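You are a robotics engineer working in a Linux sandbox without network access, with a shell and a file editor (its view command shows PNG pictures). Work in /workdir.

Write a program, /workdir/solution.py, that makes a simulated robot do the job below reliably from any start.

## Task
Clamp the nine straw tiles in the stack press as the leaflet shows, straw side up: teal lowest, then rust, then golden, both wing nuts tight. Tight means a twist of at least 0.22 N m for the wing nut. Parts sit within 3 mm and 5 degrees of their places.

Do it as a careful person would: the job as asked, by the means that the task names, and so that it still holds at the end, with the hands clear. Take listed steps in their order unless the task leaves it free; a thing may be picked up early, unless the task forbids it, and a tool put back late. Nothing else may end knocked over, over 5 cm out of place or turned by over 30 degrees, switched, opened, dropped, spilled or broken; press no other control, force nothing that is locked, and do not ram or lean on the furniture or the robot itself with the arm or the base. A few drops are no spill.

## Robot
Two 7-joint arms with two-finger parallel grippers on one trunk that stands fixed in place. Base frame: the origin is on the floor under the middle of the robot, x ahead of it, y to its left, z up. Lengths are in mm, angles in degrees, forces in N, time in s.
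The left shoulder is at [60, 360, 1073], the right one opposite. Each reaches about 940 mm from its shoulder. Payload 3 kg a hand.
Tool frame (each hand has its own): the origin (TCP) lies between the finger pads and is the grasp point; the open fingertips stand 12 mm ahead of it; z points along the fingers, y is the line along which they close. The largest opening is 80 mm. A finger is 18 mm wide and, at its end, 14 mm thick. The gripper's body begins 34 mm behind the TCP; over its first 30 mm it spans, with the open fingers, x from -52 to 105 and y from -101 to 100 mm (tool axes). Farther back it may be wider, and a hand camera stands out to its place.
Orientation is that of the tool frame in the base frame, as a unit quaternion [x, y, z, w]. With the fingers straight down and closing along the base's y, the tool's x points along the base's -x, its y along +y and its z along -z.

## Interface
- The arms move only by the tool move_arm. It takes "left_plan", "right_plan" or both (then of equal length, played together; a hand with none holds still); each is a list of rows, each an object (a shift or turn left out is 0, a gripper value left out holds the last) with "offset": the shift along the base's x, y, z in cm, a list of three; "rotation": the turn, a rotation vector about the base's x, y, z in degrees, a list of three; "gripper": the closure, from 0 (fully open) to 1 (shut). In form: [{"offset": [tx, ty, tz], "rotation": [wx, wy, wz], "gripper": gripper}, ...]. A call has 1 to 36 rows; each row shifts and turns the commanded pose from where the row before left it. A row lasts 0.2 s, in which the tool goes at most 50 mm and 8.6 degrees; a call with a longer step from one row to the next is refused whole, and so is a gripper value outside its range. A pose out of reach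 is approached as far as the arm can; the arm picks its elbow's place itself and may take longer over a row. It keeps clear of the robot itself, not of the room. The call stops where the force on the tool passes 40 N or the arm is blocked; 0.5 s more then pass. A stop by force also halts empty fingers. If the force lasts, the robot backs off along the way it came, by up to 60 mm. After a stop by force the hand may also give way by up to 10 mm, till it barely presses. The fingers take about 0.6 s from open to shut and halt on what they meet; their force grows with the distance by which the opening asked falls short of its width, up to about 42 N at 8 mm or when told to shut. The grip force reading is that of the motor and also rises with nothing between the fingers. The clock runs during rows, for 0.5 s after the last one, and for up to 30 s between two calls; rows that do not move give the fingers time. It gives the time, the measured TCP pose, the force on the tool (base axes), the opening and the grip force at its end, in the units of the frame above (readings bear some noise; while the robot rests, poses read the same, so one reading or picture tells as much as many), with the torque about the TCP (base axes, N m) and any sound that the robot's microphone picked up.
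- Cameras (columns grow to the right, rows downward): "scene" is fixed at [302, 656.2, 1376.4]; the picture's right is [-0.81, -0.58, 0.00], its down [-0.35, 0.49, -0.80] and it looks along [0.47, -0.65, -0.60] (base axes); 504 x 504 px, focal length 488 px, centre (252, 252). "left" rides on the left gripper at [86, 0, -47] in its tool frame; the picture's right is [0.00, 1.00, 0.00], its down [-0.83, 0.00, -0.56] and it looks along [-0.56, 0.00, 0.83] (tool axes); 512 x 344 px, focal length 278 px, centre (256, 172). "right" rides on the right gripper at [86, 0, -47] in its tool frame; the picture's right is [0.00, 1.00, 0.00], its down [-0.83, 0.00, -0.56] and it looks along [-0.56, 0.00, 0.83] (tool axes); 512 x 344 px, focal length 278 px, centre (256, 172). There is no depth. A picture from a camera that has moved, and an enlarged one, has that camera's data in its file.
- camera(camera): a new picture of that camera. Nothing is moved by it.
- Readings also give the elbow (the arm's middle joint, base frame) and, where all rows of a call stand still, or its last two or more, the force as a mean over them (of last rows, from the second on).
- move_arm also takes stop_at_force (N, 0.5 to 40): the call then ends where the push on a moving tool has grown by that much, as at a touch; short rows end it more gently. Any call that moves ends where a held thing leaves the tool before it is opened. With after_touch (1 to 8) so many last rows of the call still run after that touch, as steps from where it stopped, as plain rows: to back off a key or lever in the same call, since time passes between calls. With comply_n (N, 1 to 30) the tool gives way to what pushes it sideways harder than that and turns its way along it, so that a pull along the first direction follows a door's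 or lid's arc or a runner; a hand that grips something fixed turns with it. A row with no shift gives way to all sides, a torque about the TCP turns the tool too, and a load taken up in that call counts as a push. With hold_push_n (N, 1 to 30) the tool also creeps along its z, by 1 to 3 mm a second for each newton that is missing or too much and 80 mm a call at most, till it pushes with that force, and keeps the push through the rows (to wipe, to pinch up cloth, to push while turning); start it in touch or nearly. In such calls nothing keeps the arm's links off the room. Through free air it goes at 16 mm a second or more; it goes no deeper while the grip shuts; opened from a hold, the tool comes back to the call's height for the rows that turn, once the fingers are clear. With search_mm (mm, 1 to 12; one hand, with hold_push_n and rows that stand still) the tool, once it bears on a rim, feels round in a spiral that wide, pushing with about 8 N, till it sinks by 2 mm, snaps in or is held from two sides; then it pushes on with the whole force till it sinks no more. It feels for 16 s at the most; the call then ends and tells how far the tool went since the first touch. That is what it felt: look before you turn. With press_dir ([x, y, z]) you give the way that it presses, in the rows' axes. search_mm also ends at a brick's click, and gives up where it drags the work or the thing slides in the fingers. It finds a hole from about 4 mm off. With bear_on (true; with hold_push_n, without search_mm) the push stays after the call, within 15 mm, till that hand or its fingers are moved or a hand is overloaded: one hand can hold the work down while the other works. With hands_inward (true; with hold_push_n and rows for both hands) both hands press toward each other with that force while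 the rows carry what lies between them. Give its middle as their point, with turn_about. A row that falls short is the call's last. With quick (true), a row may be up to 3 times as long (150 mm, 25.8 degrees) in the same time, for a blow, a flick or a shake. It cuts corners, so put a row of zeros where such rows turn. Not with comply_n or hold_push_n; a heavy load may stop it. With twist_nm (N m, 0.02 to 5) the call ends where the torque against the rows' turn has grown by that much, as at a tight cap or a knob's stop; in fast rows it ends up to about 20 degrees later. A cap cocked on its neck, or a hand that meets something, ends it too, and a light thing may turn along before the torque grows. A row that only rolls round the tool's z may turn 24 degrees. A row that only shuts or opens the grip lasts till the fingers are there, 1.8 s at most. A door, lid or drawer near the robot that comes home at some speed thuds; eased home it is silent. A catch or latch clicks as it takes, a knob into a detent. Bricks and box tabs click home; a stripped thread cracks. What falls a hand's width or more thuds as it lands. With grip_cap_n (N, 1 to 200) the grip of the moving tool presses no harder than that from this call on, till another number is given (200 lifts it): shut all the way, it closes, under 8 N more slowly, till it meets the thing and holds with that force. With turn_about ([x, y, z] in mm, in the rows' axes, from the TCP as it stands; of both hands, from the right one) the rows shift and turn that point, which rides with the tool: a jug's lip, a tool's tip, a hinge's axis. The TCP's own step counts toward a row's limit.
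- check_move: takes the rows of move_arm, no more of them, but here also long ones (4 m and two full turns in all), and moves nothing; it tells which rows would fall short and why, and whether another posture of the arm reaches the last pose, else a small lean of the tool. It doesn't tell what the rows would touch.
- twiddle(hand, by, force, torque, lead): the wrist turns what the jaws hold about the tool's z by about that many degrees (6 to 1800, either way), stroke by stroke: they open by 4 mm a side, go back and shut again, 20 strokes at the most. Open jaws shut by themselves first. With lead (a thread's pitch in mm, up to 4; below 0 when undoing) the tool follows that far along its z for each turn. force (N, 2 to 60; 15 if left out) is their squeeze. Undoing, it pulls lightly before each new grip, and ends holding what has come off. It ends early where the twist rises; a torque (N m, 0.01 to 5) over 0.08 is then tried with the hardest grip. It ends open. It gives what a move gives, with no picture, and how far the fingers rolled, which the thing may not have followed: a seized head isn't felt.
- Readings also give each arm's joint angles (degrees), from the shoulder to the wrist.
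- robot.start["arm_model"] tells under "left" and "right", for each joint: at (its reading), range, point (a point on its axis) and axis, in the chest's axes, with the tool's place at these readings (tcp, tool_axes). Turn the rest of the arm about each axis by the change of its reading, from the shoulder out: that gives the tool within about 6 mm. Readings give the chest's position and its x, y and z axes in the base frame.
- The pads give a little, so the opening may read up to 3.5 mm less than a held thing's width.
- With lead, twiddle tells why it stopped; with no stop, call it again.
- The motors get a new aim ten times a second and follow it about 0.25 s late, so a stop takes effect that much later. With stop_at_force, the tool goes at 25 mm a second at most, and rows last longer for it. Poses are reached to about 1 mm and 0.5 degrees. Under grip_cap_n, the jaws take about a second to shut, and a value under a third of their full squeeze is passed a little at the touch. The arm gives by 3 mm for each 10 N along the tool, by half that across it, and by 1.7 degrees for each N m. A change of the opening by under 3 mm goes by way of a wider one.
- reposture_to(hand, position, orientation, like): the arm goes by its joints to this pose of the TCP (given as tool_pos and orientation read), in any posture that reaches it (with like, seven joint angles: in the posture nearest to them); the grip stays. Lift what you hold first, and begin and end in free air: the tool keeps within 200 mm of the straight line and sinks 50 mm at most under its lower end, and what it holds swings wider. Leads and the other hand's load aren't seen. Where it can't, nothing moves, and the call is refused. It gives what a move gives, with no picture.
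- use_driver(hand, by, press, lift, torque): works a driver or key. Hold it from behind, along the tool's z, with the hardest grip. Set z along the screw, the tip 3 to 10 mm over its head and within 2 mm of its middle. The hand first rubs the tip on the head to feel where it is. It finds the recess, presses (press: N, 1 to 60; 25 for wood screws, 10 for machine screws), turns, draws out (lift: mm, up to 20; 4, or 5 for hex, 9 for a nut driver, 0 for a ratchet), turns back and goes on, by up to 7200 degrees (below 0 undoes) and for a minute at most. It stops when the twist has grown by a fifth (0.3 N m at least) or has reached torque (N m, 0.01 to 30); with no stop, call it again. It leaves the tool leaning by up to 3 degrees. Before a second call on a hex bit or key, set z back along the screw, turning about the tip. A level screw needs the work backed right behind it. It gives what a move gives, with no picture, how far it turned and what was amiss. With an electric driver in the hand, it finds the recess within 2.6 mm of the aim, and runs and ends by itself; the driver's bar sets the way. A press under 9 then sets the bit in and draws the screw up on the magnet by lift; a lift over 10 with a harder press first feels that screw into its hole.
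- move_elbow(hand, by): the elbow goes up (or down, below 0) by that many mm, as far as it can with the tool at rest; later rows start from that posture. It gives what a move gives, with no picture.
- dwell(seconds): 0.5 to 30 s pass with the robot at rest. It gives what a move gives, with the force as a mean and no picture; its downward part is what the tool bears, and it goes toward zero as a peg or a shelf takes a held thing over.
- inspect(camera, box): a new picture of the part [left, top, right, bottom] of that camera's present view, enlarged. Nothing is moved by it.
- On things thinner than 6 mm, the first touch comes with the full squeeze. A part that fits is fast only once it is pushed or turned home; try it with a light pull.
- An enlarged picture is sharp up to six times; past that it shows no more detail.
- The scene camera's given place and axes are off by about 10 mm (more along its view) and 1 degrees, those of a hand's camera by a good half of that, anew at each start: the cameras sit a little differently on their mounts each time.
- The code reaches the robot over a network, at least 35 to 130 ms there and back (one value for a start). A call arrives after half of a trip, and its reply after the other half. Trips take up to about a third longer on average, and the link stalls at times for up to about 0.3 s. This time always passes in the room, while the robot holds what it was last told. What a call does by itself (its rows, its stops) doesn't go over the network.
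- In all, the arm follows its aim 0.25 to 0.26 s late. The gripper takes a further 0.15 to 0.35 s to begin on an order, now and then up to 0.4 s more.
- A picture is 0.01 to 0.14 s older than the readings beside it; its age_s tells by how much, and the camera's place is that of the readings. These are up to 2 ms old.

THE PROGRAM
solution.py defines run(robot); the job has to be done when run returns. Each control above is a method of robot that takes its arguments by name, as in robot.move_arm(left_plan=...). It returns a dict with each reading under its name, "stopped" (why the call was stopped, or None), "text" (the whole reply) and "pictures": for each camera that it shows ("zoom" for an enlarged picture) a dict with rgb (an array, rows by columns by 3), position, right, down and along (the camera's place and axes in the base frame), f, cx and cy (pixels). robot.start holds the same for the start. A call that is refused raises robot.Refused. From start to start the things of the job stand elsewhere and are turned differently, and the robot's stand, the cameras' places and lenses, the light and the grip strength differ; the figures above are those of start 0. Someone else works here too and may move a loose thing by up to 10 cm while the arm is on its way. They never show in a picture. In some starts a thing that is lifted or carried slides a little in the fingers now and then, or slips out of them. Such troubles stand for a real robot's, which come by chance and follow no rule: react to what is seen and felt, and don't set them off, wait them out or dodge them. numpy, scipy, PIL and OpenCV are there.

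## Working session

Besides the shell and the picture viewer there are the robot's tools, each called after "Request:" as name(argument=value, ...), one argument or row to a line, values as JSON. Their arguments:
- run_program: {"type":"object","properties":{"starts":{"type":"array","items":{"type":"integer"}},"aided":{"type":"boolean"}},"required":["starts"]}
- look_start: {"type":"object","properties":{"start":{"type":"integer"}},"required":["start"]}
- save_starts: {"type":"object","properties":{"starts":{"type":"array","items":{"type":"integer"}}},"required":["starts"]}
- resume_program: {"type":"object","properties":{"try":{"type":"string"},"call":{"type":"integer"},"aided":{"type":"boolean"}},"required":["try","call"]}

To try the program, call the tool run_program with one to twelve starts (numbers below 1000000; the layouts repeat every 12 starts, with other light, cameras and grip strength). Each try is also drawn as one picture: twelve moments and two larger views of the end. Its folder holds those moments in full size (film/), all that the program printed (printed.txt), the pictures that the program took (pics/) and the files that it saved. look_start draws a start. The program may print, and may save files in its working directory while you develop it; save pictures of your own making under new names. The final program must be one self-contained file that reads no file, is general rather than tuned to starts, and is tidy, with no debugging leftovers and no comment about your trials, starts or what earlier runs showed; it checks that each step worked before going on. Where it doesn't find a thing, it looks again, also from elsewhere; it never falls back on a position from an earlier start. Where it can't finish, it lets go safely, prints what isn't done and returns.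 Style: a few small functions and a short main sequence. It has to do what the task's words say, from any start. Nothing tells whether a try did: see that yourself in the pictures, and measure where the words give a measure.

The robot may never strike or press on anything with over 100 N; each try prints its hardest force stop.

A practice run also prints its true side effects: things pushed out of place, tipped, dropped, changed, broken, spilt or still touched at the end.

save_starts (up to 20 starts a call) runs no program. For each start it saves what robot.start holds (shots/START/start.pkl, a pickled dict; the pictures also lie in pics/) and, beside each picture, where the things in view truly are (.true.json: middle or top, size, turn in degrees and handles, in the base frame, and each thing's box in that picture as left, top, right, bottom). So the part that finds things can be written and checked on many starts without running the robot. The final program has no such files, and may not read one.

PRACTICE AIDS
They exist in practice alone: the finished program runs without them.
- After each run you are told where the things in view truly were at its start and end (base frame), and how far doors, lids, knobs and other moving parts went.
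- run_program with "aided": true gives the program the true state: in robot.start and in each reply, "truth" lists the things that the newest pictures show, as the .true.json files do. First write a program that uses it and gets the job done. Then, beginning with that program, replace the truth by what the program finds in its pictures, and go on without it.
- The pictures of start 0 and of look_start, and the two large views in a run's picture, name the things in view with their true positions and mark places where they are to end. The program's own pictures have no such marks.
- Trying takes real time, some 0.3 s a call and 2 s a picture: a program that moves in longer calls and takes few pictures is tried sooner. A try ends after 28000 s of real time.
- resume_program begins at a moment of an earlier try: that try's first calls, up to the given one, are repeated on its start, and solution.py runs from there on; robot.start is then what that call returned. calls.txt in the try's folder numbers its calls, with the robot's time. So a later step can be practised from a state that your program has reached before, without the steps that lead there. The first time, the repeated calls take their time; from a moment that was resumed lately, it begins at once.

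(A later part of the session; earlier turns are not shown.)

Request:
run_program(
  starts=[86,87,88,89,90,91,92,93,94,95,96,97],
)

```text
start 86: the program ran to its end; ended at 1859 s after 1045 calls; force stops 0; side effects: none; picture: runs/037_start86/film.png
truly, at the start (base frame, mm): iron press base middle [770.0, -12.0, 795.0], turned -98.0 degrees; teal straw tile middle [747.0, -290.0, 745.0], turned -95.0 degrees; teal straw tile middle [649.0, -173.0, 745.0], turned -117.0 degrees; teal straw tile middle [929.0, -351.0, 745.0], turned -104.0 degrees; beaded caul middle [619.0, 319.0, 747.0], turned -92.0 degrees; rust straw tile middle [594.0, -359.0, 745.0], turned -104.0 degrees; rust straw tile middle [741.0, -203.0, 745.0], turned -85.0 degrees; rust straw tile middle [823.0, -316.0, 745.0], turned -121.0 degrees; beaded caul middle [727.0, 310.0, 747.0], turned -100.0 degrees; golden straw tile middle [856.0, -211.0, 745.0], turned -98.0 degrees; golden straw tile middle [608.0, -267.0, 745.0], turned -125.0 degrees; golden straw tile middle [859.0, -424.0, 745.0], turned -96.0 degrees; dark pressure bar middle [837.0, 332.0, 749.0], turned -96.0 degrees; thick washer middle [642.0, 142.0, 744.0], turned -123.0 degrees; thick washer middle [677.0, 83.0, 744.0], turned -100.0 degrees; wing nut middle [631.0, -11.0, 751.0], turned -108.0 degrees
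truly, at the end (base frame, mm): iron press base middle [770.0, -12.0, 795.0], turned -98.0 degrees; teal straw tile middle [770.0, -11.0, 767.0], turned -8.0 degrees; teal straw tile middle [778.0, 49.0, 767.0], turned -98.0 degrees; teal straw tile middle [762.0, -70.0, 767.0], turned 172.0 degrees; beaded caul middle [770.0, -11.0, 779.0], turned -98.0 degrees; rust straw tile middle [762.0, -70.0, 788.0], turned -98.0 degrees; rust straw tile middle [778.0, 49.0, 789.0], turned -98.0 degrees; rust straw tile middle [770.0, -11.0, 788.0], turned -98.0 degrees; beaded caul middle [771.0, -11.0, 800.0], turned -98.0 degrees; golden straw tile middle [772.0, -11.0, 810.0], turned -98.0 degrees; golden straw tile middle [779.0, 49.0, 810.0], turned -8.0 degrees; dark pressure bar middle [771.0, -12.0, 824.0], turned 82.0 degrees; thick washer middle [786.0, 97.0, 837.0], turned -135.0 degrees; thick washer middle [755.0, -121.0, 837.0], turned -60.0 degrees; wing nut middle [755.0, -121.0, 852.0], turned 8.0 degrees; wing nut middle [786.0, 97.0, 852.0], turned -134.0 degrees
The nine tiles are in the press, and both wing nuts are tight.

start 87: the program ran to its end; ended at 1886 s after 995 calls; force stops 0; side effects: none; picture: runs/037_start87/film.png
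truly, at the start (base frame, mm): iron press base middle [778.0, -39.0, 795.0], turned -100.0 degrees; teal straw tile middle [736.0, -310.0, 745.0], turned -87.0 degrees; teal straw tile middle [625.0, -233.0, 745.0], turned -78.0 degrees; teal straw tile middle [885.0, -395.0, 745.0], turned -102.0 degrees; beaded caul middle [625.0, 301.0, 747.0], turned -74.0 degrees; rust straw tile middle [593.0, -388.0, 745.0], turned -74.0 degrees; rust straw tile middle [737.0, -231.0, 745.0], turned -115.0 degrees; rust straw tile middle [883.0, -298.0, 745.0], turned -64.0 degrees; beaded caul middle [736.0, 273.0, 747.0], turned -91.0 degrees; golden straw tile middle [834.0, -225.0, 745.0], turned -96.0 degrees; golden straw tile middle [664.0, -314.0, 745.0], turned -88.0 degrees; golden straw tile middle [741.0, -434.0, 745.0], turned -70.0 degrees; dark pressure bar middle [866.0, 321.0, 749.0], turned -96.0 degrees; thick washer middle [615.0, 115.0, 744.0], turned -91.0 degrees; thick washer middle [629.0, 67.0, 744.0], turned -89.0 degrees; wing nut middle [665.0, -23.0, 751.0], turned -75.0 degrees
truly, at the end (base frame, mm): iron press base middle [777.0, -39.0, 795.0], turned -100.0 degrees; teal straw tile middle [767.0, -99.0, 767.0], turned -10.0 degrees; teal straw tile middle [777.0, -39.0, 767.0], turned -100.0 degrees; teal straw tile middle [787.0, 21.0, 767.0], turned -10.0 degrees; beaded caul middle [777.0, -39.0, 779.0], turned -100.0 degrees; rust straw tile middle [778.0, -39.0, 788.0], turned -100.0 degrees; rust straw tile middle [787.0, 20.0, 788.0], turned -10.0 degrees; beaded caul middle [777.0, -39.0, 800.0], turned -100.0 degrees; golden straw tile middle [786.0, 19.0, 810.0], turned -100.0 degrees; golden straw tile middle [777.0,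 -40.0, 810.0], turned -100.0 degrees; dark pressure bar middle [778.0, -39.0, 824.0], turned 80.0 degrees; thick washer middle [797.0, 69.0, 837.0], turned -100.0 degrees; wing nut middle [796.0, 69.0, 852.0], turned -146.0 degrees; crank wheel middle [670.0, 560.0, 760.0], turned -90.0 degrees
The nine tiles are in the press, and both wing nuts are tight.

start 88: the program ran to its end; ended at 1928 s after 1114 calls; force stops 0; side effects: none; picture: runs/037_start88/film.png
truly, at the start (base frame, mm): iron press base middle [794.0, -28.0, 795.0], turned -73.0 degrees; teal straw tile middle [738.0, -324.0, 745.0], turned -86.0 degrees; teal straw tile middle [614.0, -174.0, 745.0], turned -111.0 degrees; teal straw tile middle [832.0, -387.0, 745.0], turned -99.0 degrees; beaded caul middle [639.0, 323.0, 747.0], turned -83.0 degrees; rust straw tile middle [589.0, -288.0, 745.0], turned -83.0 degrees; rust straw tile middle [757.0, -224.0, 745.0], turned -75.0 degrees; rust straw tile middle [817.0, -314.0, 745.0], turned -67.0 degrees; beaded caul middle [783.0, 298.0, 747.0], turned -116.0 degrees; golden straw tile middle [869.0, -217.0, 745.0], turned -107.0 degrees; golden straw tile middle [681.0, -256.0, 745.0], turned -98.0 degrees; golden straw tile middle [762.0, -413.0, 745.0], turned -92.0 degrees; dark pressure bar middle [939.0, 297.0, 749.0], turned -76.0 degrees; thick washer middle [659.0, 89.0, 744.0], turned -80.0 degrees; thick washer middle [619.0, 0.0, 744.0], turned -124.0 degrees; wing nut middle [679.0, -40.0, 751.0], turned -81.0 degrees
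truly, at the end (base frame, mm): iron press base middle [794.0, -29.0, 795.0], turned -74.0 degrees; teal straw tile middle [777.0, 29.0, 767.0], turned 16.0 degrees; teal straw tile middle [794.0, -28.0, 767.0], turned -74.0 degrees; teal straw tile middle [810.0, -86.0, 767.0], turned -164.0 degrees; beaded caul middle [794.0, -28.0, 779.0], turned -74.0 degrees; rust straw tile middle [777.0, 29.0, 789.0], turned 16.0 degrees; rust straw tile middle [793.0, -28.0, 788.0], turned -74.0 degrees; beaded caul middle [794.0, -28.0, 800.0], turned -74.0 degrees; golden straw tile middle [794.0, -29.0, 810.0], turned -164.0 degrees; golden straw tile middle [777.0, 28.0, 810.0], turned 16.0 degrees; dark pressure bar middle [795.0, -29.0, 824.0], turned -74.0 degrees; thick washer middle [825.0, -134.0, 837.0], turned -66.0 degrees; thick washer middle [764.0, 77.0, 837.0], turned -97.0 degrees; wing nut middle [825.0, -134.0, 852.0], turned 1.0 degrees; wing nut middle [763.0, 77.0, 852.0], turned -157.0 degrees
The nine tiles are in the press, and both wing nuts are tight.

start 89: the program ran to its end; ended at 2057 s after 1182 calls; force stops 0; side effects: none; picture: runs/037_start89/film.png
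truly, at the start (base frame, mm): iron press base middle [781.0, -14.0, 795.0], turned -98.0 degrees; teal straw tile middle [767.0, -322.0, 745.0], turned -85.0 degrees; teal straw tile middle [597.0, -134.0, 745.0], turned -89.0 degrees; teal straw tile middle [941.0, -378.0, 745.0], turned -100.0 degrees; beaded caul middle [658.0, 316.0, 747.0], turned -82.0 degrees; rust straw tile middle [679.0, -401.0, 745.0], turned -66.0 degrees; rust straw tile middle [734.0, -214.0, 745.0], turned -92.0 degrees; rust straw tile middle [841.0, -352.0, 745.0], turned -98.0 degrees; beaded caul middle [755.0, 270.0, 747.0], turned -93.0 degrees; golden straw tile middle [809.0, -202.0, 745.0], turned -100.0 degrees; golden straw tile middle [646.0, -310.0, 745.0], turned -107.0 degrees; golden straw tile middle [759.0, -437.0, 745.0], turned -86.0 degrees; dark pressure bar middle [839.0, 290.0, 749.0], turned -91.0 degrees; thick washer middle [643.0, 126.0, 744.0], turned -57.0 degrees; thick washer middle [627.0, 68.0, 744.0], turned -118.0 degrees; wing nut middle [676.0, -14.0, 751.0], turned -97.0 degrees
truly, at the end (base frame, mm): iron press base middle [781.0, -14.0, 795.0], turned -98.0 degrees; teal straw tile middle [790.0, 45.0, 767.0], turned -8.0 degrees; teal straw tile middle [781.0, -14.0, 767.0], turned 172.0 degrees; beaded caul middle [781.0, -14.0, 779.0], turned -98.0 degrees; rust straw tile middle [780.0, -14.0, 788.0], turned 82.0 degrees; rust straw tile middle [790.0, 45.0, 788.0], turned -8.0 degrees; beaded caul middle [781.0, -15.0, 800.0], turned 82.0 degrees; golden straw tile middle [789.0, 44.0, 810.0], turned -98.0 degrees; golden straw tile middle [782.0, -14.0, 810.0], turned -98.0 degrees; dark pressure bar middle [782.0, -14.0,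 824.0], turned -98.0 degrees; thick washer middle [797.0, 94.0, 837.0], turned -62.0 degrees; thick washer middle [765.0, -123.0, 836.0], turned -150.0 degrees; wing nut middle [765.0, -123.0, 851.0], turned -89.0 degrees; wing nut middle [797.0, 94.0, 852.0], turned -118.0 degrees; crank wheel middle [670.0, 560.0, 760.0], turned -90.0 degrees
The nine tiles are in the press, and both wing nuts are tight.

start 90: the program ran to its end; ended at 1724 s after 949 calls; force stops 0; side effects: none; picture: runs/037_start90/film.png
truly, at the start (base frame, mm): iron press base middle [773.0, -26.0, 795.0], turned -78.0 degrees; teal straw tile middle [757.0, -310.0, 745.0], turned -105.0 degrees; teal straw tile middle [625.0, -189.0, 745.0], turned -109.0 degrees; teal straw tile middle [839.0, -424.0, 745.0], turned -99.0 degrees; beaded caul middle [652.0, 267.0, 747.0], turned -83.0 degrees; rust straw tile middle [654.0, -390.0, 745.0], turned -87.0 degrees; rust straw tile middle [743.0, -227.0, 745.0], turned -73.0 degrees; rust straw tile middle [869.0, -323.0, 745.0], turned -100.0 degrees; beaded caul middle [762.0, 279.0, 747.0], turned -85.0 degrees; golden straw tile middle [828.0, -227.0, 745.0], turned -74.0 degrees; golden straw tile middle [652.0, -303.0, 745.0], turned -105.0 degrees; golden straw tile middle [753.0, -431.0, 745.0], turned -57.0 degrees; dark pressure bar middle [879.0, 322.0, 749.0], turned -88.0 degrees; thick washer middle [668.0, 107.0, 744.0], turned -88.0 degrees; thick washer middle [670.0, 19.0, 744.0], turned -71.0 degrees; wing nut middle [622.0, -3.0, 751.0], turned -70.0 degrees
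truly, at the end (base frame, mm): iron press base middle [773.0, -26.0, 795.0], turned -78.0 degrees; teal straw tile middle [773.0, -26.0, 767.0], turned 102.0 degrees; teal straw tile middle [761.0, 33.0, 767.0], turned 12.0 degrees; beaded caul middle [773.0, -25.0, 779.0], turned -78.0 degrees; rust straw tile middle [761.0, 34.0, 788.0], turned 12.0 degrees; rust straw tile middle [774.0, -26.0, 788.0], turned -168.0 degrees; beaded caul middle [774.0, -27.0, 801.0], turned -78.0 degrees; golden straw tile middle [761.0, 31.0, 810.0], turned 102.0 degrees; dark pressure bar middle [773.0, -27.0, 824.0], turned -78.0 degrees; thick washer middle [751.0, 82.0, 837.0], turned -100.0 degrees; thick washer middle [795.0, -135.0, 837.0], turned -43.0 degrees; wing nut middle [795.0, -134.0, 852.0], turned 6.0 degrees; wing nut middle [750.0, 81.0, 852.0], turned -118.0 degrees; crank wheel middle [670.0, 560.0, 760.0], turned -90.0 degrees
The nine tiles are in the press, and both wing nuts are tight.

start 91: the program ran to its end; ended at 1927 s after 1045 calls; force stops 0; side effects: none; picture: runs/037_start91/film.png
truly, at the start (base frame, mm): iron press base middle [754.0, -15.0, 795.0], turned -95.0 degrees; teal straw tile middle [752.0, -296.0, 745.0], turned -98.0 degrees; teal straw tile middle [673.0, -217.0, 745.0], turned -82.0 degrees; teal straw tile middle [925.0, -363.0, 745.0], turned -113.0 degrees; beaded caul middle [651.0, 301.0, 747.0], turned -84.0 degrees; rust straw tile middle [666.0, -392.0, 745.0], turned -69.0 degrees; rust straw tile middle [746.0, -204.0, 745.0], turned -79.0 degrees; rust straw tile middle [829.0, -348.0, 745.0], turned -108.0 degrees; beaded caul middle [744.0, 343.0, 747.0], turned -92.0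 degrees; golden straw tile middle [826.0, -251.0, 745.0], turned -87.0 degrees; golden straw tile middle [593.0, -218.0, 745.0], turned -94.0 degrees; golden straw tile middle [737.0, -390.0, 745.0], turned -89.0 degrees; dark pressure bar middle [909.0, 298.0, 749.0], turned -75.0 degrees; thick washer middle [604.0, 67.0, 744.0], turned -100.0 degrees; thick washer middle [652.0, 26.0, 744.0], turned -84.0 degrees; wing nut middle [638.0, -40.0, 751.0], turned -99.0 degrees
truly, at the end (base frame, mm): iron press base middle [754.0, -16.0, 795.0], turned -95.0 degrees; teal straw tile middle [759.0, 45.0, 767.0], turned -95.0 degrees; teal straw tile middle [755.0, -15.0, 767.0], turned -5.0 degrees; teal straw tile middle [750.0, -75.0, 767.0], turned 175.0 degrees; beaded caul middle [755.0, -16.0, 779.0], turned -95.0 degrees; rust straw tile middle [756.0, -16.0, 788.0], turned -5.0 degrees; rust straw tile middle [751.0, -76.0, 788.0], turned -95.0 degrees; rust straw tile middle [760.0, 45.0, 789.0], turned -95.0 degrees; beaded caul middle [755.0, -15.0, 801.0], turned -95.0 degrees; golden straw tile middle [750.0, -74.0, 810.0], turned -5.0 degrees; golden straw tile middle [754.0, -15.0, 810.0], turned -95.0 degrees; dark pressure bar middle [755.0, -16.0, 824.0], turned -95.0 degrees; thick washer middle [765.0, 94.0, 837.0], turned -104.0 degrees; thick washer middle [746.0, -126.0, 837.0], turned -1.0 degrees; wing nut middle [745.0, -125.0, 852.0], turned -20.0 degrees; wing nut middle [764.0, 94.0, 852.0], turned -128.0 degrees
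The nine tiles are in the press, and both wing nuts are tight.

start 92: the program ran to its end; ended at 1804 s after 1012 calls; force stops 0; side effects: none; picture: runs/037_start92/film.png
truly, at the start (base frame, mm): iron press base middle [776.0, -37.0, 795.0], turned -101.0 degrees; teal straw tile middle [738.0, -313.0, 745.0], turned -90.0 degrees; teal straw tile middle [610.0, -206.0, 745.0], turned -92.0 degrees; teal straw tile middle [927.0, -352.0, 745.0], turned -47.0 degrees; beaded caul middle [615.0, 319.0, 747.0], turned -82.0 degrees; rust straw tile middle [587.0, -401.0, 745.0], turned -93.0 degrees; rust straw tile middle [752.0, -220.0, 745.0], turned -93.0 degrees; rust straw tile middle [909.0, -232.0, 745.0], turned -68.0 degrees; beaded caul middle [722.0, 335.0, 747.0], turned -95.0 degrees; golden straw tile middle [831.0, -228.0, 745.0], turned -76.0 degrees; golden straw tile middle [621.0, -326.0, 745.0], turned -76.0 degrees; golden straw tile middle [795.0, -427.0, 745.0], turned -56.0 degrees; dark pressure bar middle [843.0, 263.0, 749.0], turned -90.0 degrees; thick washer middle [690.0, 144.0, 744.0], turned -64.0 degrees; thick washer middle [650.0, -63.0, 744.0], turned -106.0 degrees; wing nut middle [620.0, 24.0, 751.0], turned -106.0 degrees
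truly, at the end (base frame, mm): iron press base middle [774.0, -36.0, 795.0], turned -101.0 degrees; teal straw tile middle [786.0, 23.0, 767.0], turned -101.0 degrees; teal straw tile middle [774.0, -36.0, 767.0], turned -101.0 degrees; teal straw tile middle [763.0, -95.0, 767.0], turned -101.0 degrees; beaded caul middle [774.0, -37.0, 779.0], turned -101.0 degrees; rust straw tile middle [773.0, -37.0, 788.0], turned -100.0 degrees; rust straw tile middle [785.0, 23.0, 789.0], turned -100.0 degrees; rust straw tile middle [762.0, -96.0, 788.0], turned 169.0 degrees; beaded caul middle [775.0, -36.0, 801.0], turned -101.0 degrees; golden straw tile middle [765.0, -94.0, 810.0], turned -101.0 degrees; golden straw tile middle [775.0, -36.0, 810.0], turned -11.0 degrees; dark pressure bar middle [775.0, -36.0, 824.0], turned -101.0 degrees; thick washer middle [795.0, 71.0, 837.0], turned -77.0 degrees; thick washer middle [755.0, -144.0, 837.0], turned -63.0 degrees; wing nut middle [795.0, 72.0, 852.0], turned -139.0 degrees; wing nut middle [754.0, -145.0, 852.0], turned -27.0 degrees
The nine tiles are in the press, and both wing nuts are tight.

start 93: the program ran to its end; ended at 1903 s after 1047 calls; force stops 0; side effects: none; picture: runs/037_start93/film.png
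truly, at the start (base frame, mm): iron press base middle [776.0, -17.0, 795.0], turned -97.0 degrees; teal straw tile middle [762.0, -311.0, 745.0], turned -93.0 degrees; teal straw tile middle [611.0, -186.0, 745.0], turned -70.0 degrees; teal straw tile middle [909.0, -321.0, 745.0], turned -63.0 degrees; beaded caul middle [674.0, 269.0, 747.0], turned -91.0 degrees; rust straw tile middle [617.0, -406.0, 745.0], turned -125.0 degrees; rust straw tile middle [732.0, -215.0, 745.0], turned -115.0 degrees; rust straw tile middle [834.0, -321.0, 745.0], turned -90.0 degrees; beaded caul middle [752.0, 320.0, 747.0], turned -90.0 degrees; golden straw tile middle [890.0, -186.0, 745.0], turned -118.0 degrees; golden straw tile middle [677.0, -311.0, 745.0], turned -90.0 degrees; golden straw tile middle [798.0, -428.0, 745.0], turned -59.0 degrees; dark pressure bar middle [856.0, 325.0, 749.0], turned -102.0 degrees; thick washer middle [601.0, 42.0, 744.0], turned -58.0 degrees; thick washer middle [657.0, 81.0, 744.0], turned -116.0 degrees; wing nut middle [649.0, -28.0, 751.0], turned -110.0 degrees
truly, at the end (base frame, mm): iron press base middle [776.0, -17.0, 795.0], turned -97.0 degrees; teal straw tile middle [768.0, -77.0, 767.0], turned -8.0 degrees; teal straw tile middle [776.0, -17.0, 767.0], turned -7.0 degrees; teal straw tile middle [784.0, 43.0, 767.0], turned -7.0 degrees; beaded caul middle [776.0, -17.0, 779.0], turned 82.0 degrees; rust straw tile middle [776.0, -18.0, 788.0], turned -8.0 degrees; rust straw tile middle [784.0, 43.0, 788.0], turned -98.0 degrees; rust straw tile middle [767.0, -77.0, 788.0], turned -98.0 degrees; beaded caul middle [776.0, -17.0, 801.0], turned -98.0 degrees; golden straw tile middle [768.0, -77.0, 810.0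], turned 172.0 degrees; golden straw tile middle [776.0, -18.0, 810.0], turned -98.0 degrees; dark pressure bar middle [777.0, -17.0, 824.0], turned 83.0 degrees; thick washer middle [792.0, 92.0, 837.0], turned -66.0 degrees; thick washer middle [762.0, -125.0, 837.0], turned -105.0 degrees; wing nut middle [762.0, -126.0, 852.0], turned 8.0 degrees; wing nut middle [791.0, 92.0, 852.0], turned 60.0 degrees
The nine tiles are in the press, and both wing nuts are tight.

start 94: the program ran to its end; ended at 2190 s after 1192 calls; force stops 0; side effects: none; picture: runs/037_start94/film.png
truly, at the start (base frame, mm): iron press base middle [769.0, 14.0, 795.0], turned -87.0 degrees; teal straw tile middle [767.0, -310.0, 745.0], turned -92.0 degrees; teal straw tile middle [665.0, -166.0, 745.0], turned -93.0 degrees; teal straw tile middle [908.0, -370.0, 745.0], turned -122.0 degrees; beaded caul middle [601.0, 268.0, 747.0], turned -94.0 degrees; rust straw tile middle [633.0, -388.0, 745.0], turned -100.0 degrees; rust straw tile middle [737.0, -173.0, 745.0], turned -86.0 degrees; rust straw tile middle [833.0, -302.0, 745.0], turned -87.0 degrees; beaded caul middle [719.0, 312.0, 747.0], turned -98.0 degrees; golden straw tile middle [851.0, -196.0, 745.0], turned -91.0 degrees; golden straw tile middle [595.0, -223.0, 745.0], turned -97.0 degrees; golden straw tile middle [722.0, -384.0, 745.0], turned -64.0 degrees; dark pressure bar middle [835.0, 318.0, 749.0], turned -91.0 degrees; thick washer middle [662.0, 95.0, 744.0], turned -117.0 degrees; thick washer middle [632.0, 33.0, 744.0], turned -93.0 degrees; wing nut middle [654.0, -51.0, 751.0], turned -89.0 degrees
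truly, at the end (base frame, mm): iron press base middle [770.0, 15.0, 795.0], turned -87.0 degrees; teal straw tile middle [769.0, 15.0, 767.0], turned -87.0 degrees; teal straw tile middle [773.0, -45.0, 767.0], turned -177.0 degrees; beaded caul middle [770.0, 14.0, 779.0], turned -87.0 degrees; rust straw tile middle [773.0, -46.0, 788.0], turned -87.0 degrees; rust straw tile middle [770.0, 14.0, 788.0], turned -176.0 degrees; beaded caul middle [771.0, 15.0, 800.0], turned -87.0 degrees; golden straw tile middle [775.0, -44.0, 810.0], turned 3.0 degrees; golden straw tile middle [771.0, 15.0, 810.0], turned -87.0 degrees; dark pressure bar middle [771.0, 15.0, 824.0], turned -87.0 degrees; thick washer middle [776.0, -95.0, 837.0], turned -51.0 degrees; thick washer middle [764.0, 124.0, 837.0], turned -122.0 degrees; wing nut middle [776.0, -95.0, 852.0], turned 2.0 degrees; wing nut middle [764.0, 124.0, 852.0], turned -170.0 degrees; crank wheel middle [670.0, 560.0, 760.0], turned -90.0 degrees
The nine tiles are in the press, and both wing nuts are tight.

start 95: the program ran to its end; ended at 1707 s after 901 calls; force stops 0; side effects: none; picture: runs/037_start95/film.png
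truly, at the start (base frame, mm): iron press base middle [769.0, 5.0, 795.0], turned -82.0 degrees; teal straw tile middle [761.0, -324.0, 745.0], turned -89.0 degrees; teal straw tile middle [665.0, -232.0, 745.0], turned -115.0 degrees; teal straw tile middle [910.0, -281.0, 745.0], turned -83.0 degrees; beaded caul middle [609.0, 313.0, 747.0], turned -88.0 degrees; rust straw tile middle [644.0, -420.0, 745.0], turned -76.0 degrees; rust straw tile middle [750.0, -238.0, 745.0], turned -63.0 degrees; rust straw tile middle [923.0, -199.0, 745.0], turned -54.0 degrees; beaded caul middle [740.0, 327.0, 747.0], turned -83.0 degrees; golden straw tile middle [834.0, -227.0, 745.0], turned -105.0 degrees; golden straw tile middle [624.0, -335.0, 745.0], turned -85.0 degrees; golden straw tile middle [838.0, -427.0, 745.0], turned -69.0 degrees; dark pressure bar middle [831.0, 345.0, 749.0], turned -88.0 degrees; thick washer middle [670.0, 122.0, 744.0], turned -71.0 degrees; thick washer middle [631.0, -52.0, 744.0], turned -98.0 degrees; wing nut middle [621.0, 2.0, 751.0], turned -91.0 degrees
truly, at the end (base frame, mm): iron press base middle [769.0, 5.0, 795.0], turned -82.0 degrees; teal straw tile middle [769.0, 5.0, 767.0], turned 8.0 degrees; teal straw tile middle [778.0, -54.0, 767.0], turned -82.0 degrees; teal straw tile middle [761.0, 64.0, 767.0], turned 8.0 degrees; beaded caul middle [768.0, 4.0, 801.0], turned -82.0 degrees; rust straw tile middle [770.0, 4.0, 788.0], turned 98.0 degrees; beaded caul middle [769.0, 5.0, 779.0], turned -82.0 degrees; golden straw tile middle [768.0, 4.0, 810.0], turned -82.0 degrees; dark pressure bar middle [770.0, 5.0, 824.0], turned -82.0 degrees; thick washer middle [784.0, -104.0, 837.0], turned -1.0 degrees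; thick washer middle [754.0, 113.0, 837.0], turned -29.0 degrees; wing nut middle [753.0, 113.0, 852.0], turned -104.0 degrees; wing nut middle [784.0, -104.0, 852.0], turned 66.0 degrees; crank wheel middle [670.0, 560.0, 760.0], turned -90.0 degrees
The nine tiles are in the press, and both wing nuts are tight.

start 96: the program ran to its end; ended at 1744 s after 961 calls; force stops 0; side effects: none; picture: runs/037_start96/film.png
truly, at the start (base frame, mm): iron press base middle [776.0, -7.0, 795.0], turned -92.0 degrees; teal straw tile middle [756.0, -310.0, 745.0], turned -94.0 degrees; teal straw tile middle [618.0, -102.0, 745.0], turned -59.0 degrees; teal straw tile middle [880.0, -401.0, 745.0], turned -113.0 degrees; beaded caul middle [589.0, 236.0, 747.0], turned -92.0 degrees; rust straw tile middle [663.0, -387.0, 745.0], turned -67.0 degrees; rust straw tile middle [662.0, -228.0, 745.0], turned -114.0 degrees; rust straw tile middle [875.0, -321.0, 745.0], turned -51.0 degrees; beaded caul middle [731.0, 318.0, 747.0], turned -97.0 degrees; golden straw tile middle [846.0, -239.0, 745.0], turned -94.0 degrees; golden straw tile middle [748.0, -222.0, 745.0], turned -117.0 degrees; golden straw tile middle [749.0, -404.0, 745.0], turned -103.0 degrees; dark pressure bar middle [833.0, 302.0, 749.0], turned -91.0 degrees; thick washer middle [609.0, 70.0, 744.0], turned -81.0 degrees; thick washer middle [654.0, 54.0, 744.0], turned -91.0 degrees; wing nut middle [627.0, 3.0, 751.0], turned -104.0 degrees
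truly, at the end (base frame, mm): iron press base middle [776.0, -7.0, 795.0], turned -92.0 degrees; teal straw tile middle [780.0, 53.0, 767.0], turned -2.0 degrees; teal straw tile middle [777.0, -6.0, 767.0], turned -3.0 degrees; teal straw tile middle [774.0, -66.0, 767.0], turned 178.0 degrees; beaded caul middle [777.0, -6.0, 779.0], turned -93.0 degrees; rust straw tile middle [780.0, 53.0, 789.0], turned 87.0 degrees; rust straw tile middle [776.0, -6.0, 788.0], turned 178.0 degrees; rust straw tile middle [773.0, -65.0, 788.0], turned -3.0 degrees; beaded caul middle [776.0, -7.0, 800.0], turned -92.0 degrees; golden straw tile middle [776.0, -7.0, 810.0], turned -92.0 degrees; dark pressure bar middle [777.0, -7.0, 824.0], turned -92.0 degrees; thick washer middle [781.0, 103.0, 837.0], turned -85.0 degrees; thick washer middle [772.0, -117.0, 837.0], turned -56.0 degrees; wing nut middle [781.0, 103.0, 852.0], turned -124.0 degrees; wing nut middle [772.0, -117.0, 851.0], turned -78.0 degrees; crank wheel middle [670.0, 560.0, 760.0], turned -90.0 degrees
The nine tiles are in the press, and both wing nuts are tight.

start 97: the program ran to its end; ended at 1849 s after 1008 calls; force stops 1, the hardest at 40 N; side effects: none; picture: runs/037_start97/film.png
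truly, at the start (base frame, mm): iron press base middle [773.0, -3.0, 795.0], turned -83.0 degrees; teal straw tile middle [761.0, -302.0, 745.0], turned -77.0 degrees; teal straw tile middle [618.0, -214.0, 745.0], turned -95.0 degrees; teal straw tile middle [900.0, -414.0, 745.0], turned -87.0 degrees; beaded caul middle [651.0, 263.0, 747.0], turned -86.0 degrees; rust straw tile middle [654.0, -428.0, 745.0], turned -87.0 degrees; rust straw tile middle [712.0, -196.0, 745.0], turned -94.0 degrees; rust straw tile middle [835.0, -324.0, 745.0], turned -87.0 degrees; beaded caul middle [747.0, 291.0, 747.0], turned -83.0 degrees; golden straw tile middle [791.0, -204.0, 745.0], turned -78.0 degrees; golden straw tile middle [634.0, -317.0, 745.0], turned -112.0 degrees; golden straw tile middle [755.0, -401.0, 745.0], turned -93.0 degrees; dark pressure bar middle [895.0, 284.0, 749.0], turned -76.0 degrees; thick washer middle [593.0, 58.0, 744.0], turned -97.0 degrees; thick washer middle [676.0, -45.0, 744.0], turned -84.0 degrees; wing nut middle [629.0, -16.0, 751.0], turned -79.0 degrees
truly, at the end (base frame, mm): iron press base middle [772.0, -3.0, 795.0], turned -83.0 degrees; teal straw tile middle [765.0, 57.0, 767.0], turned 7.0 degrees; teal straw tile middle [772.0, -2.0, 767.0], turned 7.0 degrees; teal straw tile middle [779.0, -62.0, 767.0], turned -173.0 degrees; beaded caul middle [773.0, -3.0, 801.0], turned -83.0 degrees; rust straw tile middle [780.0, -61.0, 788.0], turned -83.0 degrees; rust straw tile middle [773.0, -2.0, 789.0], turned -173.0 degrees; rust straw tile middle [766.0, 57.0, 789.0], turned 7.0 degrees; beaded caul middle [773.0, -2.0, 779.0], turned -83.0 degrees; dark pressure bar middle [772.0, -3.0, 824.0], turned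 -83.0 degrees; thick washer middle [760.0, 106.0, 837.0], turned -62.0 degrees; thick washer middle [785.0, -112.0, 837.0], turned -16.0 degrees; wing nut middle [759.0, 106.0, 852.0], turned -121.0 degrees; wing nut middle [785.0, -112.0, 852.0], turned 84.0 degrees; crank wheel middle [670.0, 560.0, 760.0], turned -90.0 degrees
The nine tiles are in the press, and both wing nuts are tight.
```

```bash
cd /workdir; ls runs/037_start97 runs/037_start97/film; ls runs/037_start97/pics | wc -l; head -c 900 runs/037_start97/calls.txt; echo; grep -n -i "40 N\|passed\|force on" runs/037_start97/calls.txt | cut -c1-300 | head; cat tmp/sheet.py; python3 -c "
from PIL import Image; print(Image.open('runs/037_start97/film.png').size)"
```

```text
runs/037_start97:
calls.txt
film
film.png
pics
printed.txt
solution.py

runs/037_start97/film:
00_0s.png
01_52s.png
02_107s.png
03_179s.png
04_287s.png
05_448s.png
06_627s.png
07_818s.png
08_1013s.png
09_1247s.png
10_1540s.png
11_1849s.png
144
1 1.4 s move_arm
2 4.1 s move_arm
3 6.5 s move_arm
4 6.6 s camera
5 9.2 s move_arm
6 10.3 s move_arm
7 10.4 s camera
8 14.4 s move_arm
9 15.6 s move_arm
10 15.6 s camera
11 19.4 s move_arm
12 19.5 s camera
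13 23.9 s move_arm
14 23.9 s camera
15 25.0 s move_elbow
16 28.2 s move_arm
17 28.2 s camera
18 35.0 s move_arm
19 40.4 s move_arm
20 40.5 s camera
21 43.4 s move_arm
22 46.6 s move_arm
23 50.8 s move_arm
24 52.0 s move_arm
25 52.0 s camera
26 54.6 s move_arm
27 55.8 s move_arm
28 55.9 s camera
29 59.9 s move_arm
30 61.0 s move_arm
31 61.1 s camera
32 64.9 s move_arm
33 64.9 s camera
34 69.3 s move_arm
35 69.4 s camera
36 70.4 s move_elbow
37 73.6 s move_arm
38 73.6 s camera
39 80.9 s move_arm
40 86.3 s move_arm
41 86.4 s camera
42 91.1 s move_arm
43 94.3 s move_arm
44 95.4 s move_arm
45 101.0 s move_arm
46 102.2 s move_arm
47 102.3 s camera
48 103.7 s move_arm
49 104.9 s move_arm
50 1
import sys,glob,numpy as np,cv2
# sheet.py out ncol scale files...
out,n,sc=sys.argv[1],int(sys.argv[2]),float(sys.argv[3]); fs=sys.argv[4:]
ims=[]
for f in fs:
    im=cv2.imread(f); im=cv2.resize(im,None,fx=sc,fy=sc,interpolation=cv2.INTER_AREA)
    cv2.putText(im,f.split('/')[-1][:-4],(3,12),0,.4,(0,255,255),1); ims.append(im)
H=max(i.shape[0] for i in ims);W=max(i.shape[1] for i in ims)
ims=[cv2.copyMakeBorder(i,0,H-i.shape[0],0,W-i.shape[1],0) for i in ims]
while len(ims)%n: ims.append(np.zeros((H,W,3),np.uint8))
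cv2.imwrite(out,np.vstack([np.hstack(ims[i:i+n]) for i in range(0,len(ims),n)]))
(1280, 1000)
```

View /workdir/runs/037_start97/film.png

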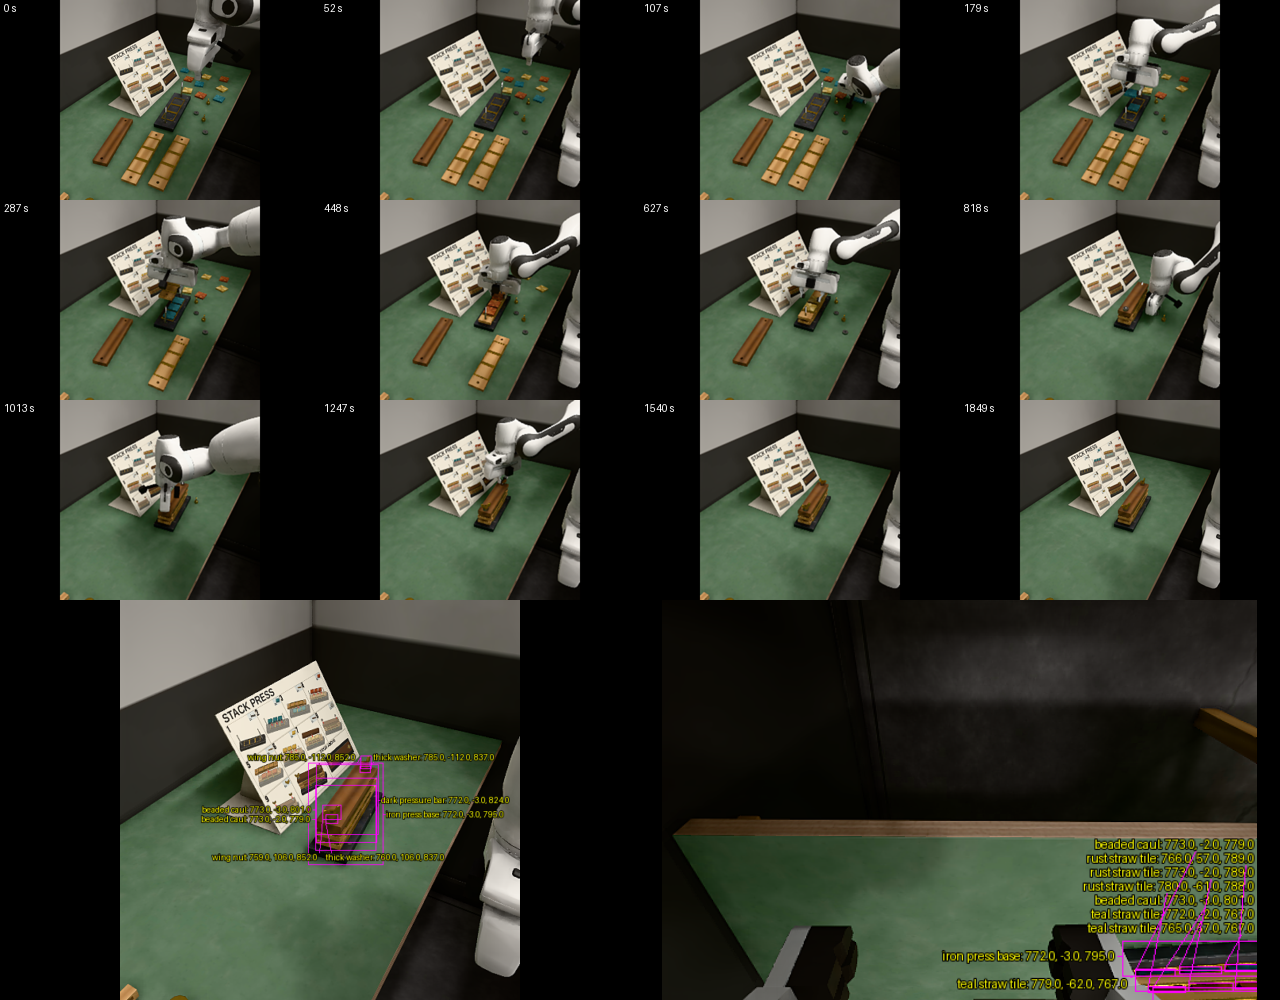

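```bash
cd /workdir; python3 - <<'EOF'
import glob,cv2,numpy as np
ims=[]
for s in range(86,98):
    im=cv2.imread(sorted(glob.glob(f'runs/037_start{s}/film/11_*'))[0])[170:360,210:370]
    im=cv2.resize(im,None,fx=2,fy=2,interpolation=cv2.INTER_CUBIC); im=np.uint8(255*(im/255.)**0.7)
    cv2.putText(im,str(s),(3,18),0,.6,(0,0,255),2); ims.append(im)
cv2.imwrite('tmp/ends37.png',np.vstack([np.hstack(ims[i:i+4]) for i in (0,4,8)]))
EOF
for s in $(seq 86 97); do echo -n "$s: pics $(ls runs/037_start$s/pics/*.png | wc -l) | "; cut -d' ' -f4- runs/037_start$s/calls.txt | sed 's/[0-9]\+/N/g' | sort | uniq -c | sort -rn | awk '{$1=$1};1' | cut -c1-110 | tr '\n' ';'; echo; done; ls runs/037_start97/pics | head -5; cat runs/037_start97/pics/$(ls runs/037_start97/pics | grep json | head -1) | head -c 500
```

```text
86: pics 73 | 968 move_arm;70 camera;7 move_elbow;
87: pics 77 | 916 move_arm;74 camera;5 move_elbow;
88: pics 71 | 1036 move_arm;68 camera;10 move_elbow;
89: pics 68 | 1111 move_arm;65 camera;6 move_elbow;
90: pics 69 | 871 move_arm;66 camera;12 move_elbow;
91: pics 77 | 956 move_arm;74 camera;15 move_elbow;
92: pics 70 | 938 move_arm;67 camera;7 move_elbow;
93: pics 67 | 974 move_arm;64 camera;9 move_elbow;
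94: pics 82 | 1101 move_arm;79 camera;12 move_elbow;
95: pics 68 | 827 move_arm;65 camera;9 move_elbow;
96: pics 69 | 880 move_arm;66 camera;15 move_elbow;
97: pics 72 | 928 move_arm;69 camera;11 move_elbow;
000_left.json
000_left.png
000_right.json
000_right.png
000_scene.json
{"position": [523.5, 140.3, 1120.2], "right": [0.0003, 1.0, 0.0], "down": [0.827, -0.0002, 0.5622], "along": [0.5622, -0.0001, -0.827], "f": 277.7, "cx": 256.0, "cy": 172.0, "age_s": 0.025}
```

View /workdir/tmp/ends37.png

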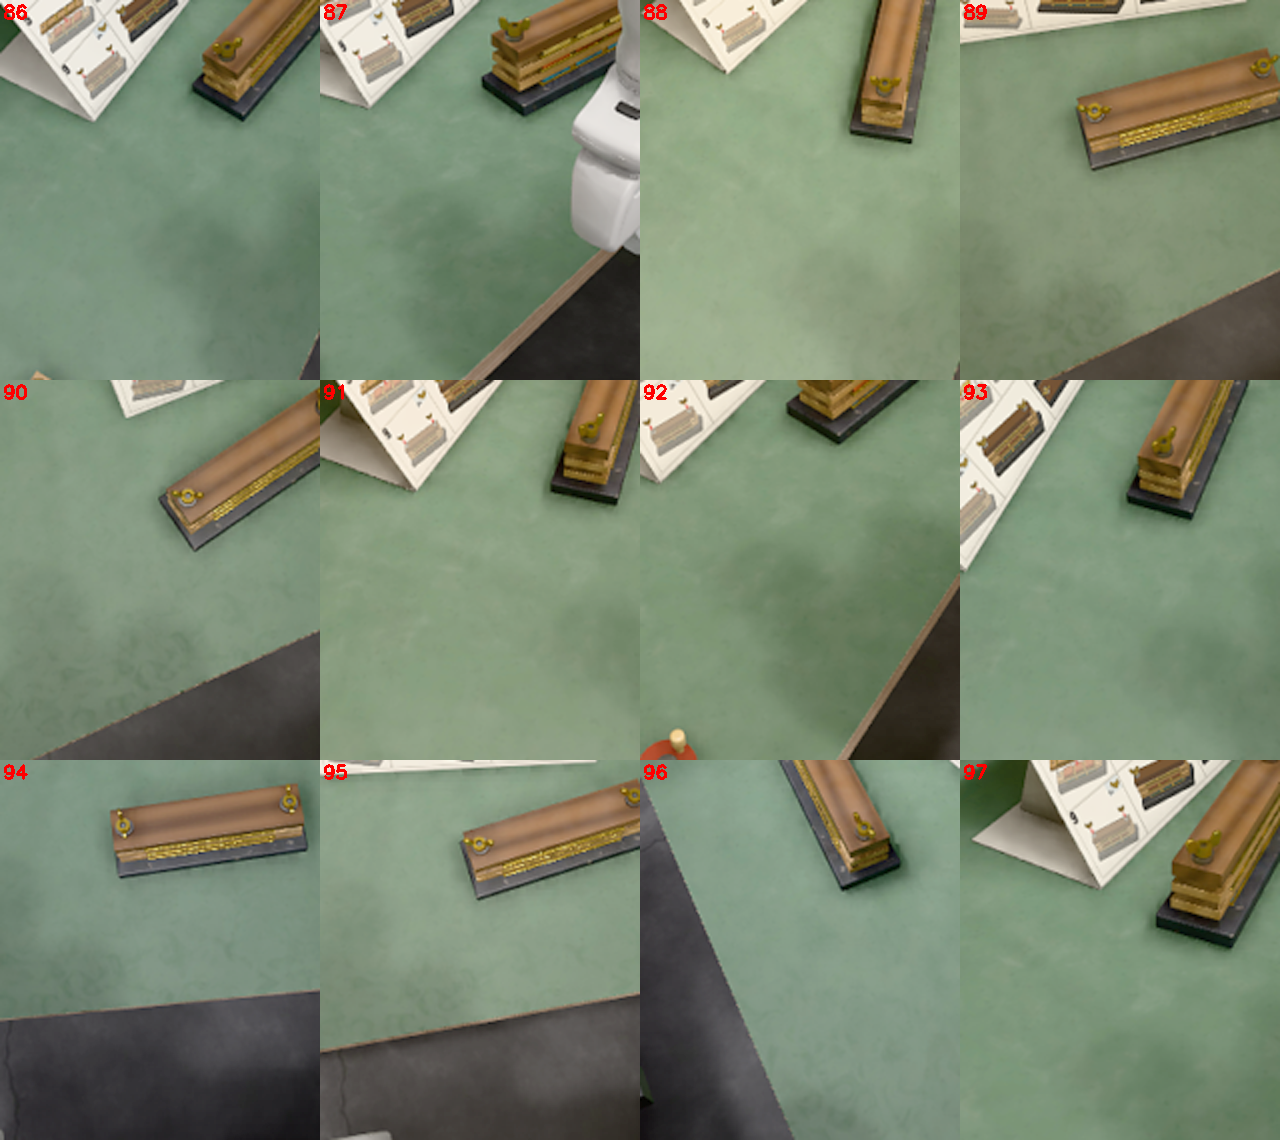

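```bash
cd /workdir; cat > tmp/seq37.py <<'EOF'
import glob,json,numpy as np,sys
# one line per start: each picture with where its tool was, to spot surveys (= recoveries or drags)
for s in range(86,98):
    T={int(l.split()[0]):float(l.split()[1]) for l in open(f'runs/037_start{s}/calls.txt')}
    cams=[int(l.split()[0]) for l in open(f'runs/037_start{s}/calls.txt') if 'camera' in l]
    fs=[f for f in sorted(glob.glob(f'runs/037_start{s}/pics/*.json')) if '/000_' not in f]
    out=[]
    for f,c in zip(fs,cams):
        j=json.load(open(f)); p=np.array(j['position']); d=np.array(j['down']); a=np.array(j['along'])
        x=-.83*d-.56*a; z=-.56*d+.83*a; t=p-86*x+47*z
        n=f.split('/')[-1][:5]
        if T[c]<95: continue
        if t[2]>1060: out.append(f'{n}@{T[c]:.0f}s({t[0]:.0f},{t[1]:.0f})')
    print(s,'surveys:',' '.join(out))
EOF
python3 tmp/seq37.py; python3 - <<'EOF'
import cv2
im=cv2.imread('/workdir/runs/037_start87/film.png'); cv2.imwrite('/workdir/tmp/f87.png',im[400:])
EOF
```

```text
86 surveys: 197_l@310s(590,280) 215_l@344s(590,280)
87 surveys: 061_r@103s(590,-223) 083_r@142s(590,-281) 422_l@751s(589,279)
88 surveys: 400_r@676s(591,-218) 439_l@760s(591,279)
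89 surveys: 
90 surveys: 093_r@152s(592,-280) 410_l@712s(590,281)
91 surveys: 125_r@216s(591,-281) 171_l@299s(590,280) 402_l@732s(591,279) 544_r@1090s(591,-91) 559_r@1136s(590,-56)
92 surveys: 120_r@203s(589,-281) 325_r@570s(590,-280)
93 surveys: 
94 surveys: 279_r@459s(591,-280) 331_l@554s(592,281) 384_r@652s(590,-221) 409_l@706s(590,150) 526_l@920s(590,280) 536_l@952s(591,280)
95 surveys: 238_r@419s(590,-196)
96 surveys: 552_r@1019s(590,-53)
97 surveys: 414_l@710s(590,280) 578_r@1092s(592,-151)
```

View /workdir/tmp/f87.png

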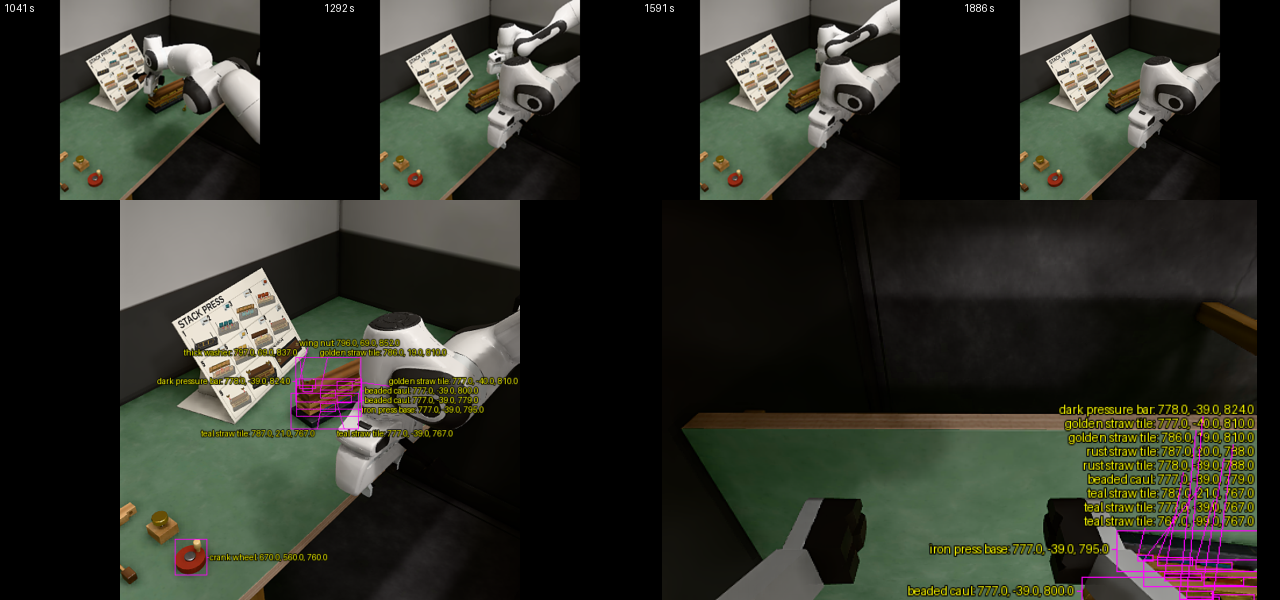

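```bash
cd /workdir; cat > tmp/lay37.py <<'EOF'
import glob,json,numpy as np,cv2
B={86:(770,-12,-98),87:(777,-39,-100),88:(794,-29,-74),89:(781,-14,-98),90:(773,-26,-78),91:(754,-16,-95),92:(774,-36,-101),93:(776,-17,-97),94:(770,15,-87),95:(769,5,-82),96:(776,-7,-92),97:(772,-3,-83)}
def load(f):
    j=json.load(open(f)); p=np.array(j['position']); R=np.array([j['right'],j['down'],j['along']])
    x=-.83*R[1]-.56*R[2]; z=-.56*R[1]+.83*R[2]; return j,p,R,p-86*x+47*z
rows=[]
for s,(bx,by,yaw) in B.items():
    fs=[f for f in sorted(glob.glob(f'runs/037_start{s}/pics/*.json'),key=lambda f:int(f.split('/')[-1].split('_')[0])) if int(f.split('/')[-1].split('_')[0])>43]
    L=[load(f) for f in fs]
    # previews: a picture over the press that is followed by one over a plank on the table, and preceded by one not at a plank
    pv=[i for i in range(1,len(L)-1) if np.hypot(L[i][3][0]-bx,L[i][3][1]-by)<110 and 865<L[i][3][2]<890 and L[i+1][3][2]<815 and L[i+1][3][1]>120 and not (L[i-1][3][2]<815 and L[i-1][3][1]>120)]
    print(s,[fs[i].split('/')[-1][:5] for i in pv])
    ims=[]
    for i in pv:
        j,p,R,t=L[i]; u,v=np.meshgrid(np.arange(-140,140,1.1),np.arange(55,-55,-1.1)); c,sn=np.cos(np.radians(yaw)),np.sin(np.radians(yaw))
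        P=np.dstack([bx+c*u-sn*v,by+sn*u+c*v,0*u+795]); q=(P-p)@R.T; uv=np.float32(q[...,:2]/q[...,2:]*j['f']+[j['cx'],j['cy']])
        im=cv2.remap(cv2.imread(fs[i][:-4]+'png'),uv[...,0],uv[...,1],cv2.INTER_CUBIC); im=np.uint8(255*(im/255.)**0.75)
        cv2.putText(im,f'{s} '+fs[i].split('/')[-1][:5],(3,12),0,.4,(0,255,255),1); ims.append(im)
    ims=(ims+[np.zeros_like(ims[0])]*5)[:5]; rows.append(np.hstack(ims))
cv2.imwrite('tmp/lay37.png',np.vstack(rows))
EOF
python3 tmp/lay37.py
```

```text
86 ['182_l', '200_l', '217_l', '343_l', '461_l', '491_l']
87 ['177_l', '297_l', '425_l']
88 ['176_l', '299_l', '442_l']
89 ['177_l', '312_l', '439_l', '464_l']
90 ['158_l', '281_l', '413_l']
91 ['156_l', '173_l', '288_l', '404_l']
92 ['170_l', '292_l', '415_l', '435_l']
93 ['157_l', '286_l', '420_l']
94 ['175_r', '316_l', '334_l', '508_l', '539_l']
95 ['149_l', '282_l', '390_l']
96 ['164_r', '287_l', '401_l']
97 ['167_l', '291_l', '416_l']
```

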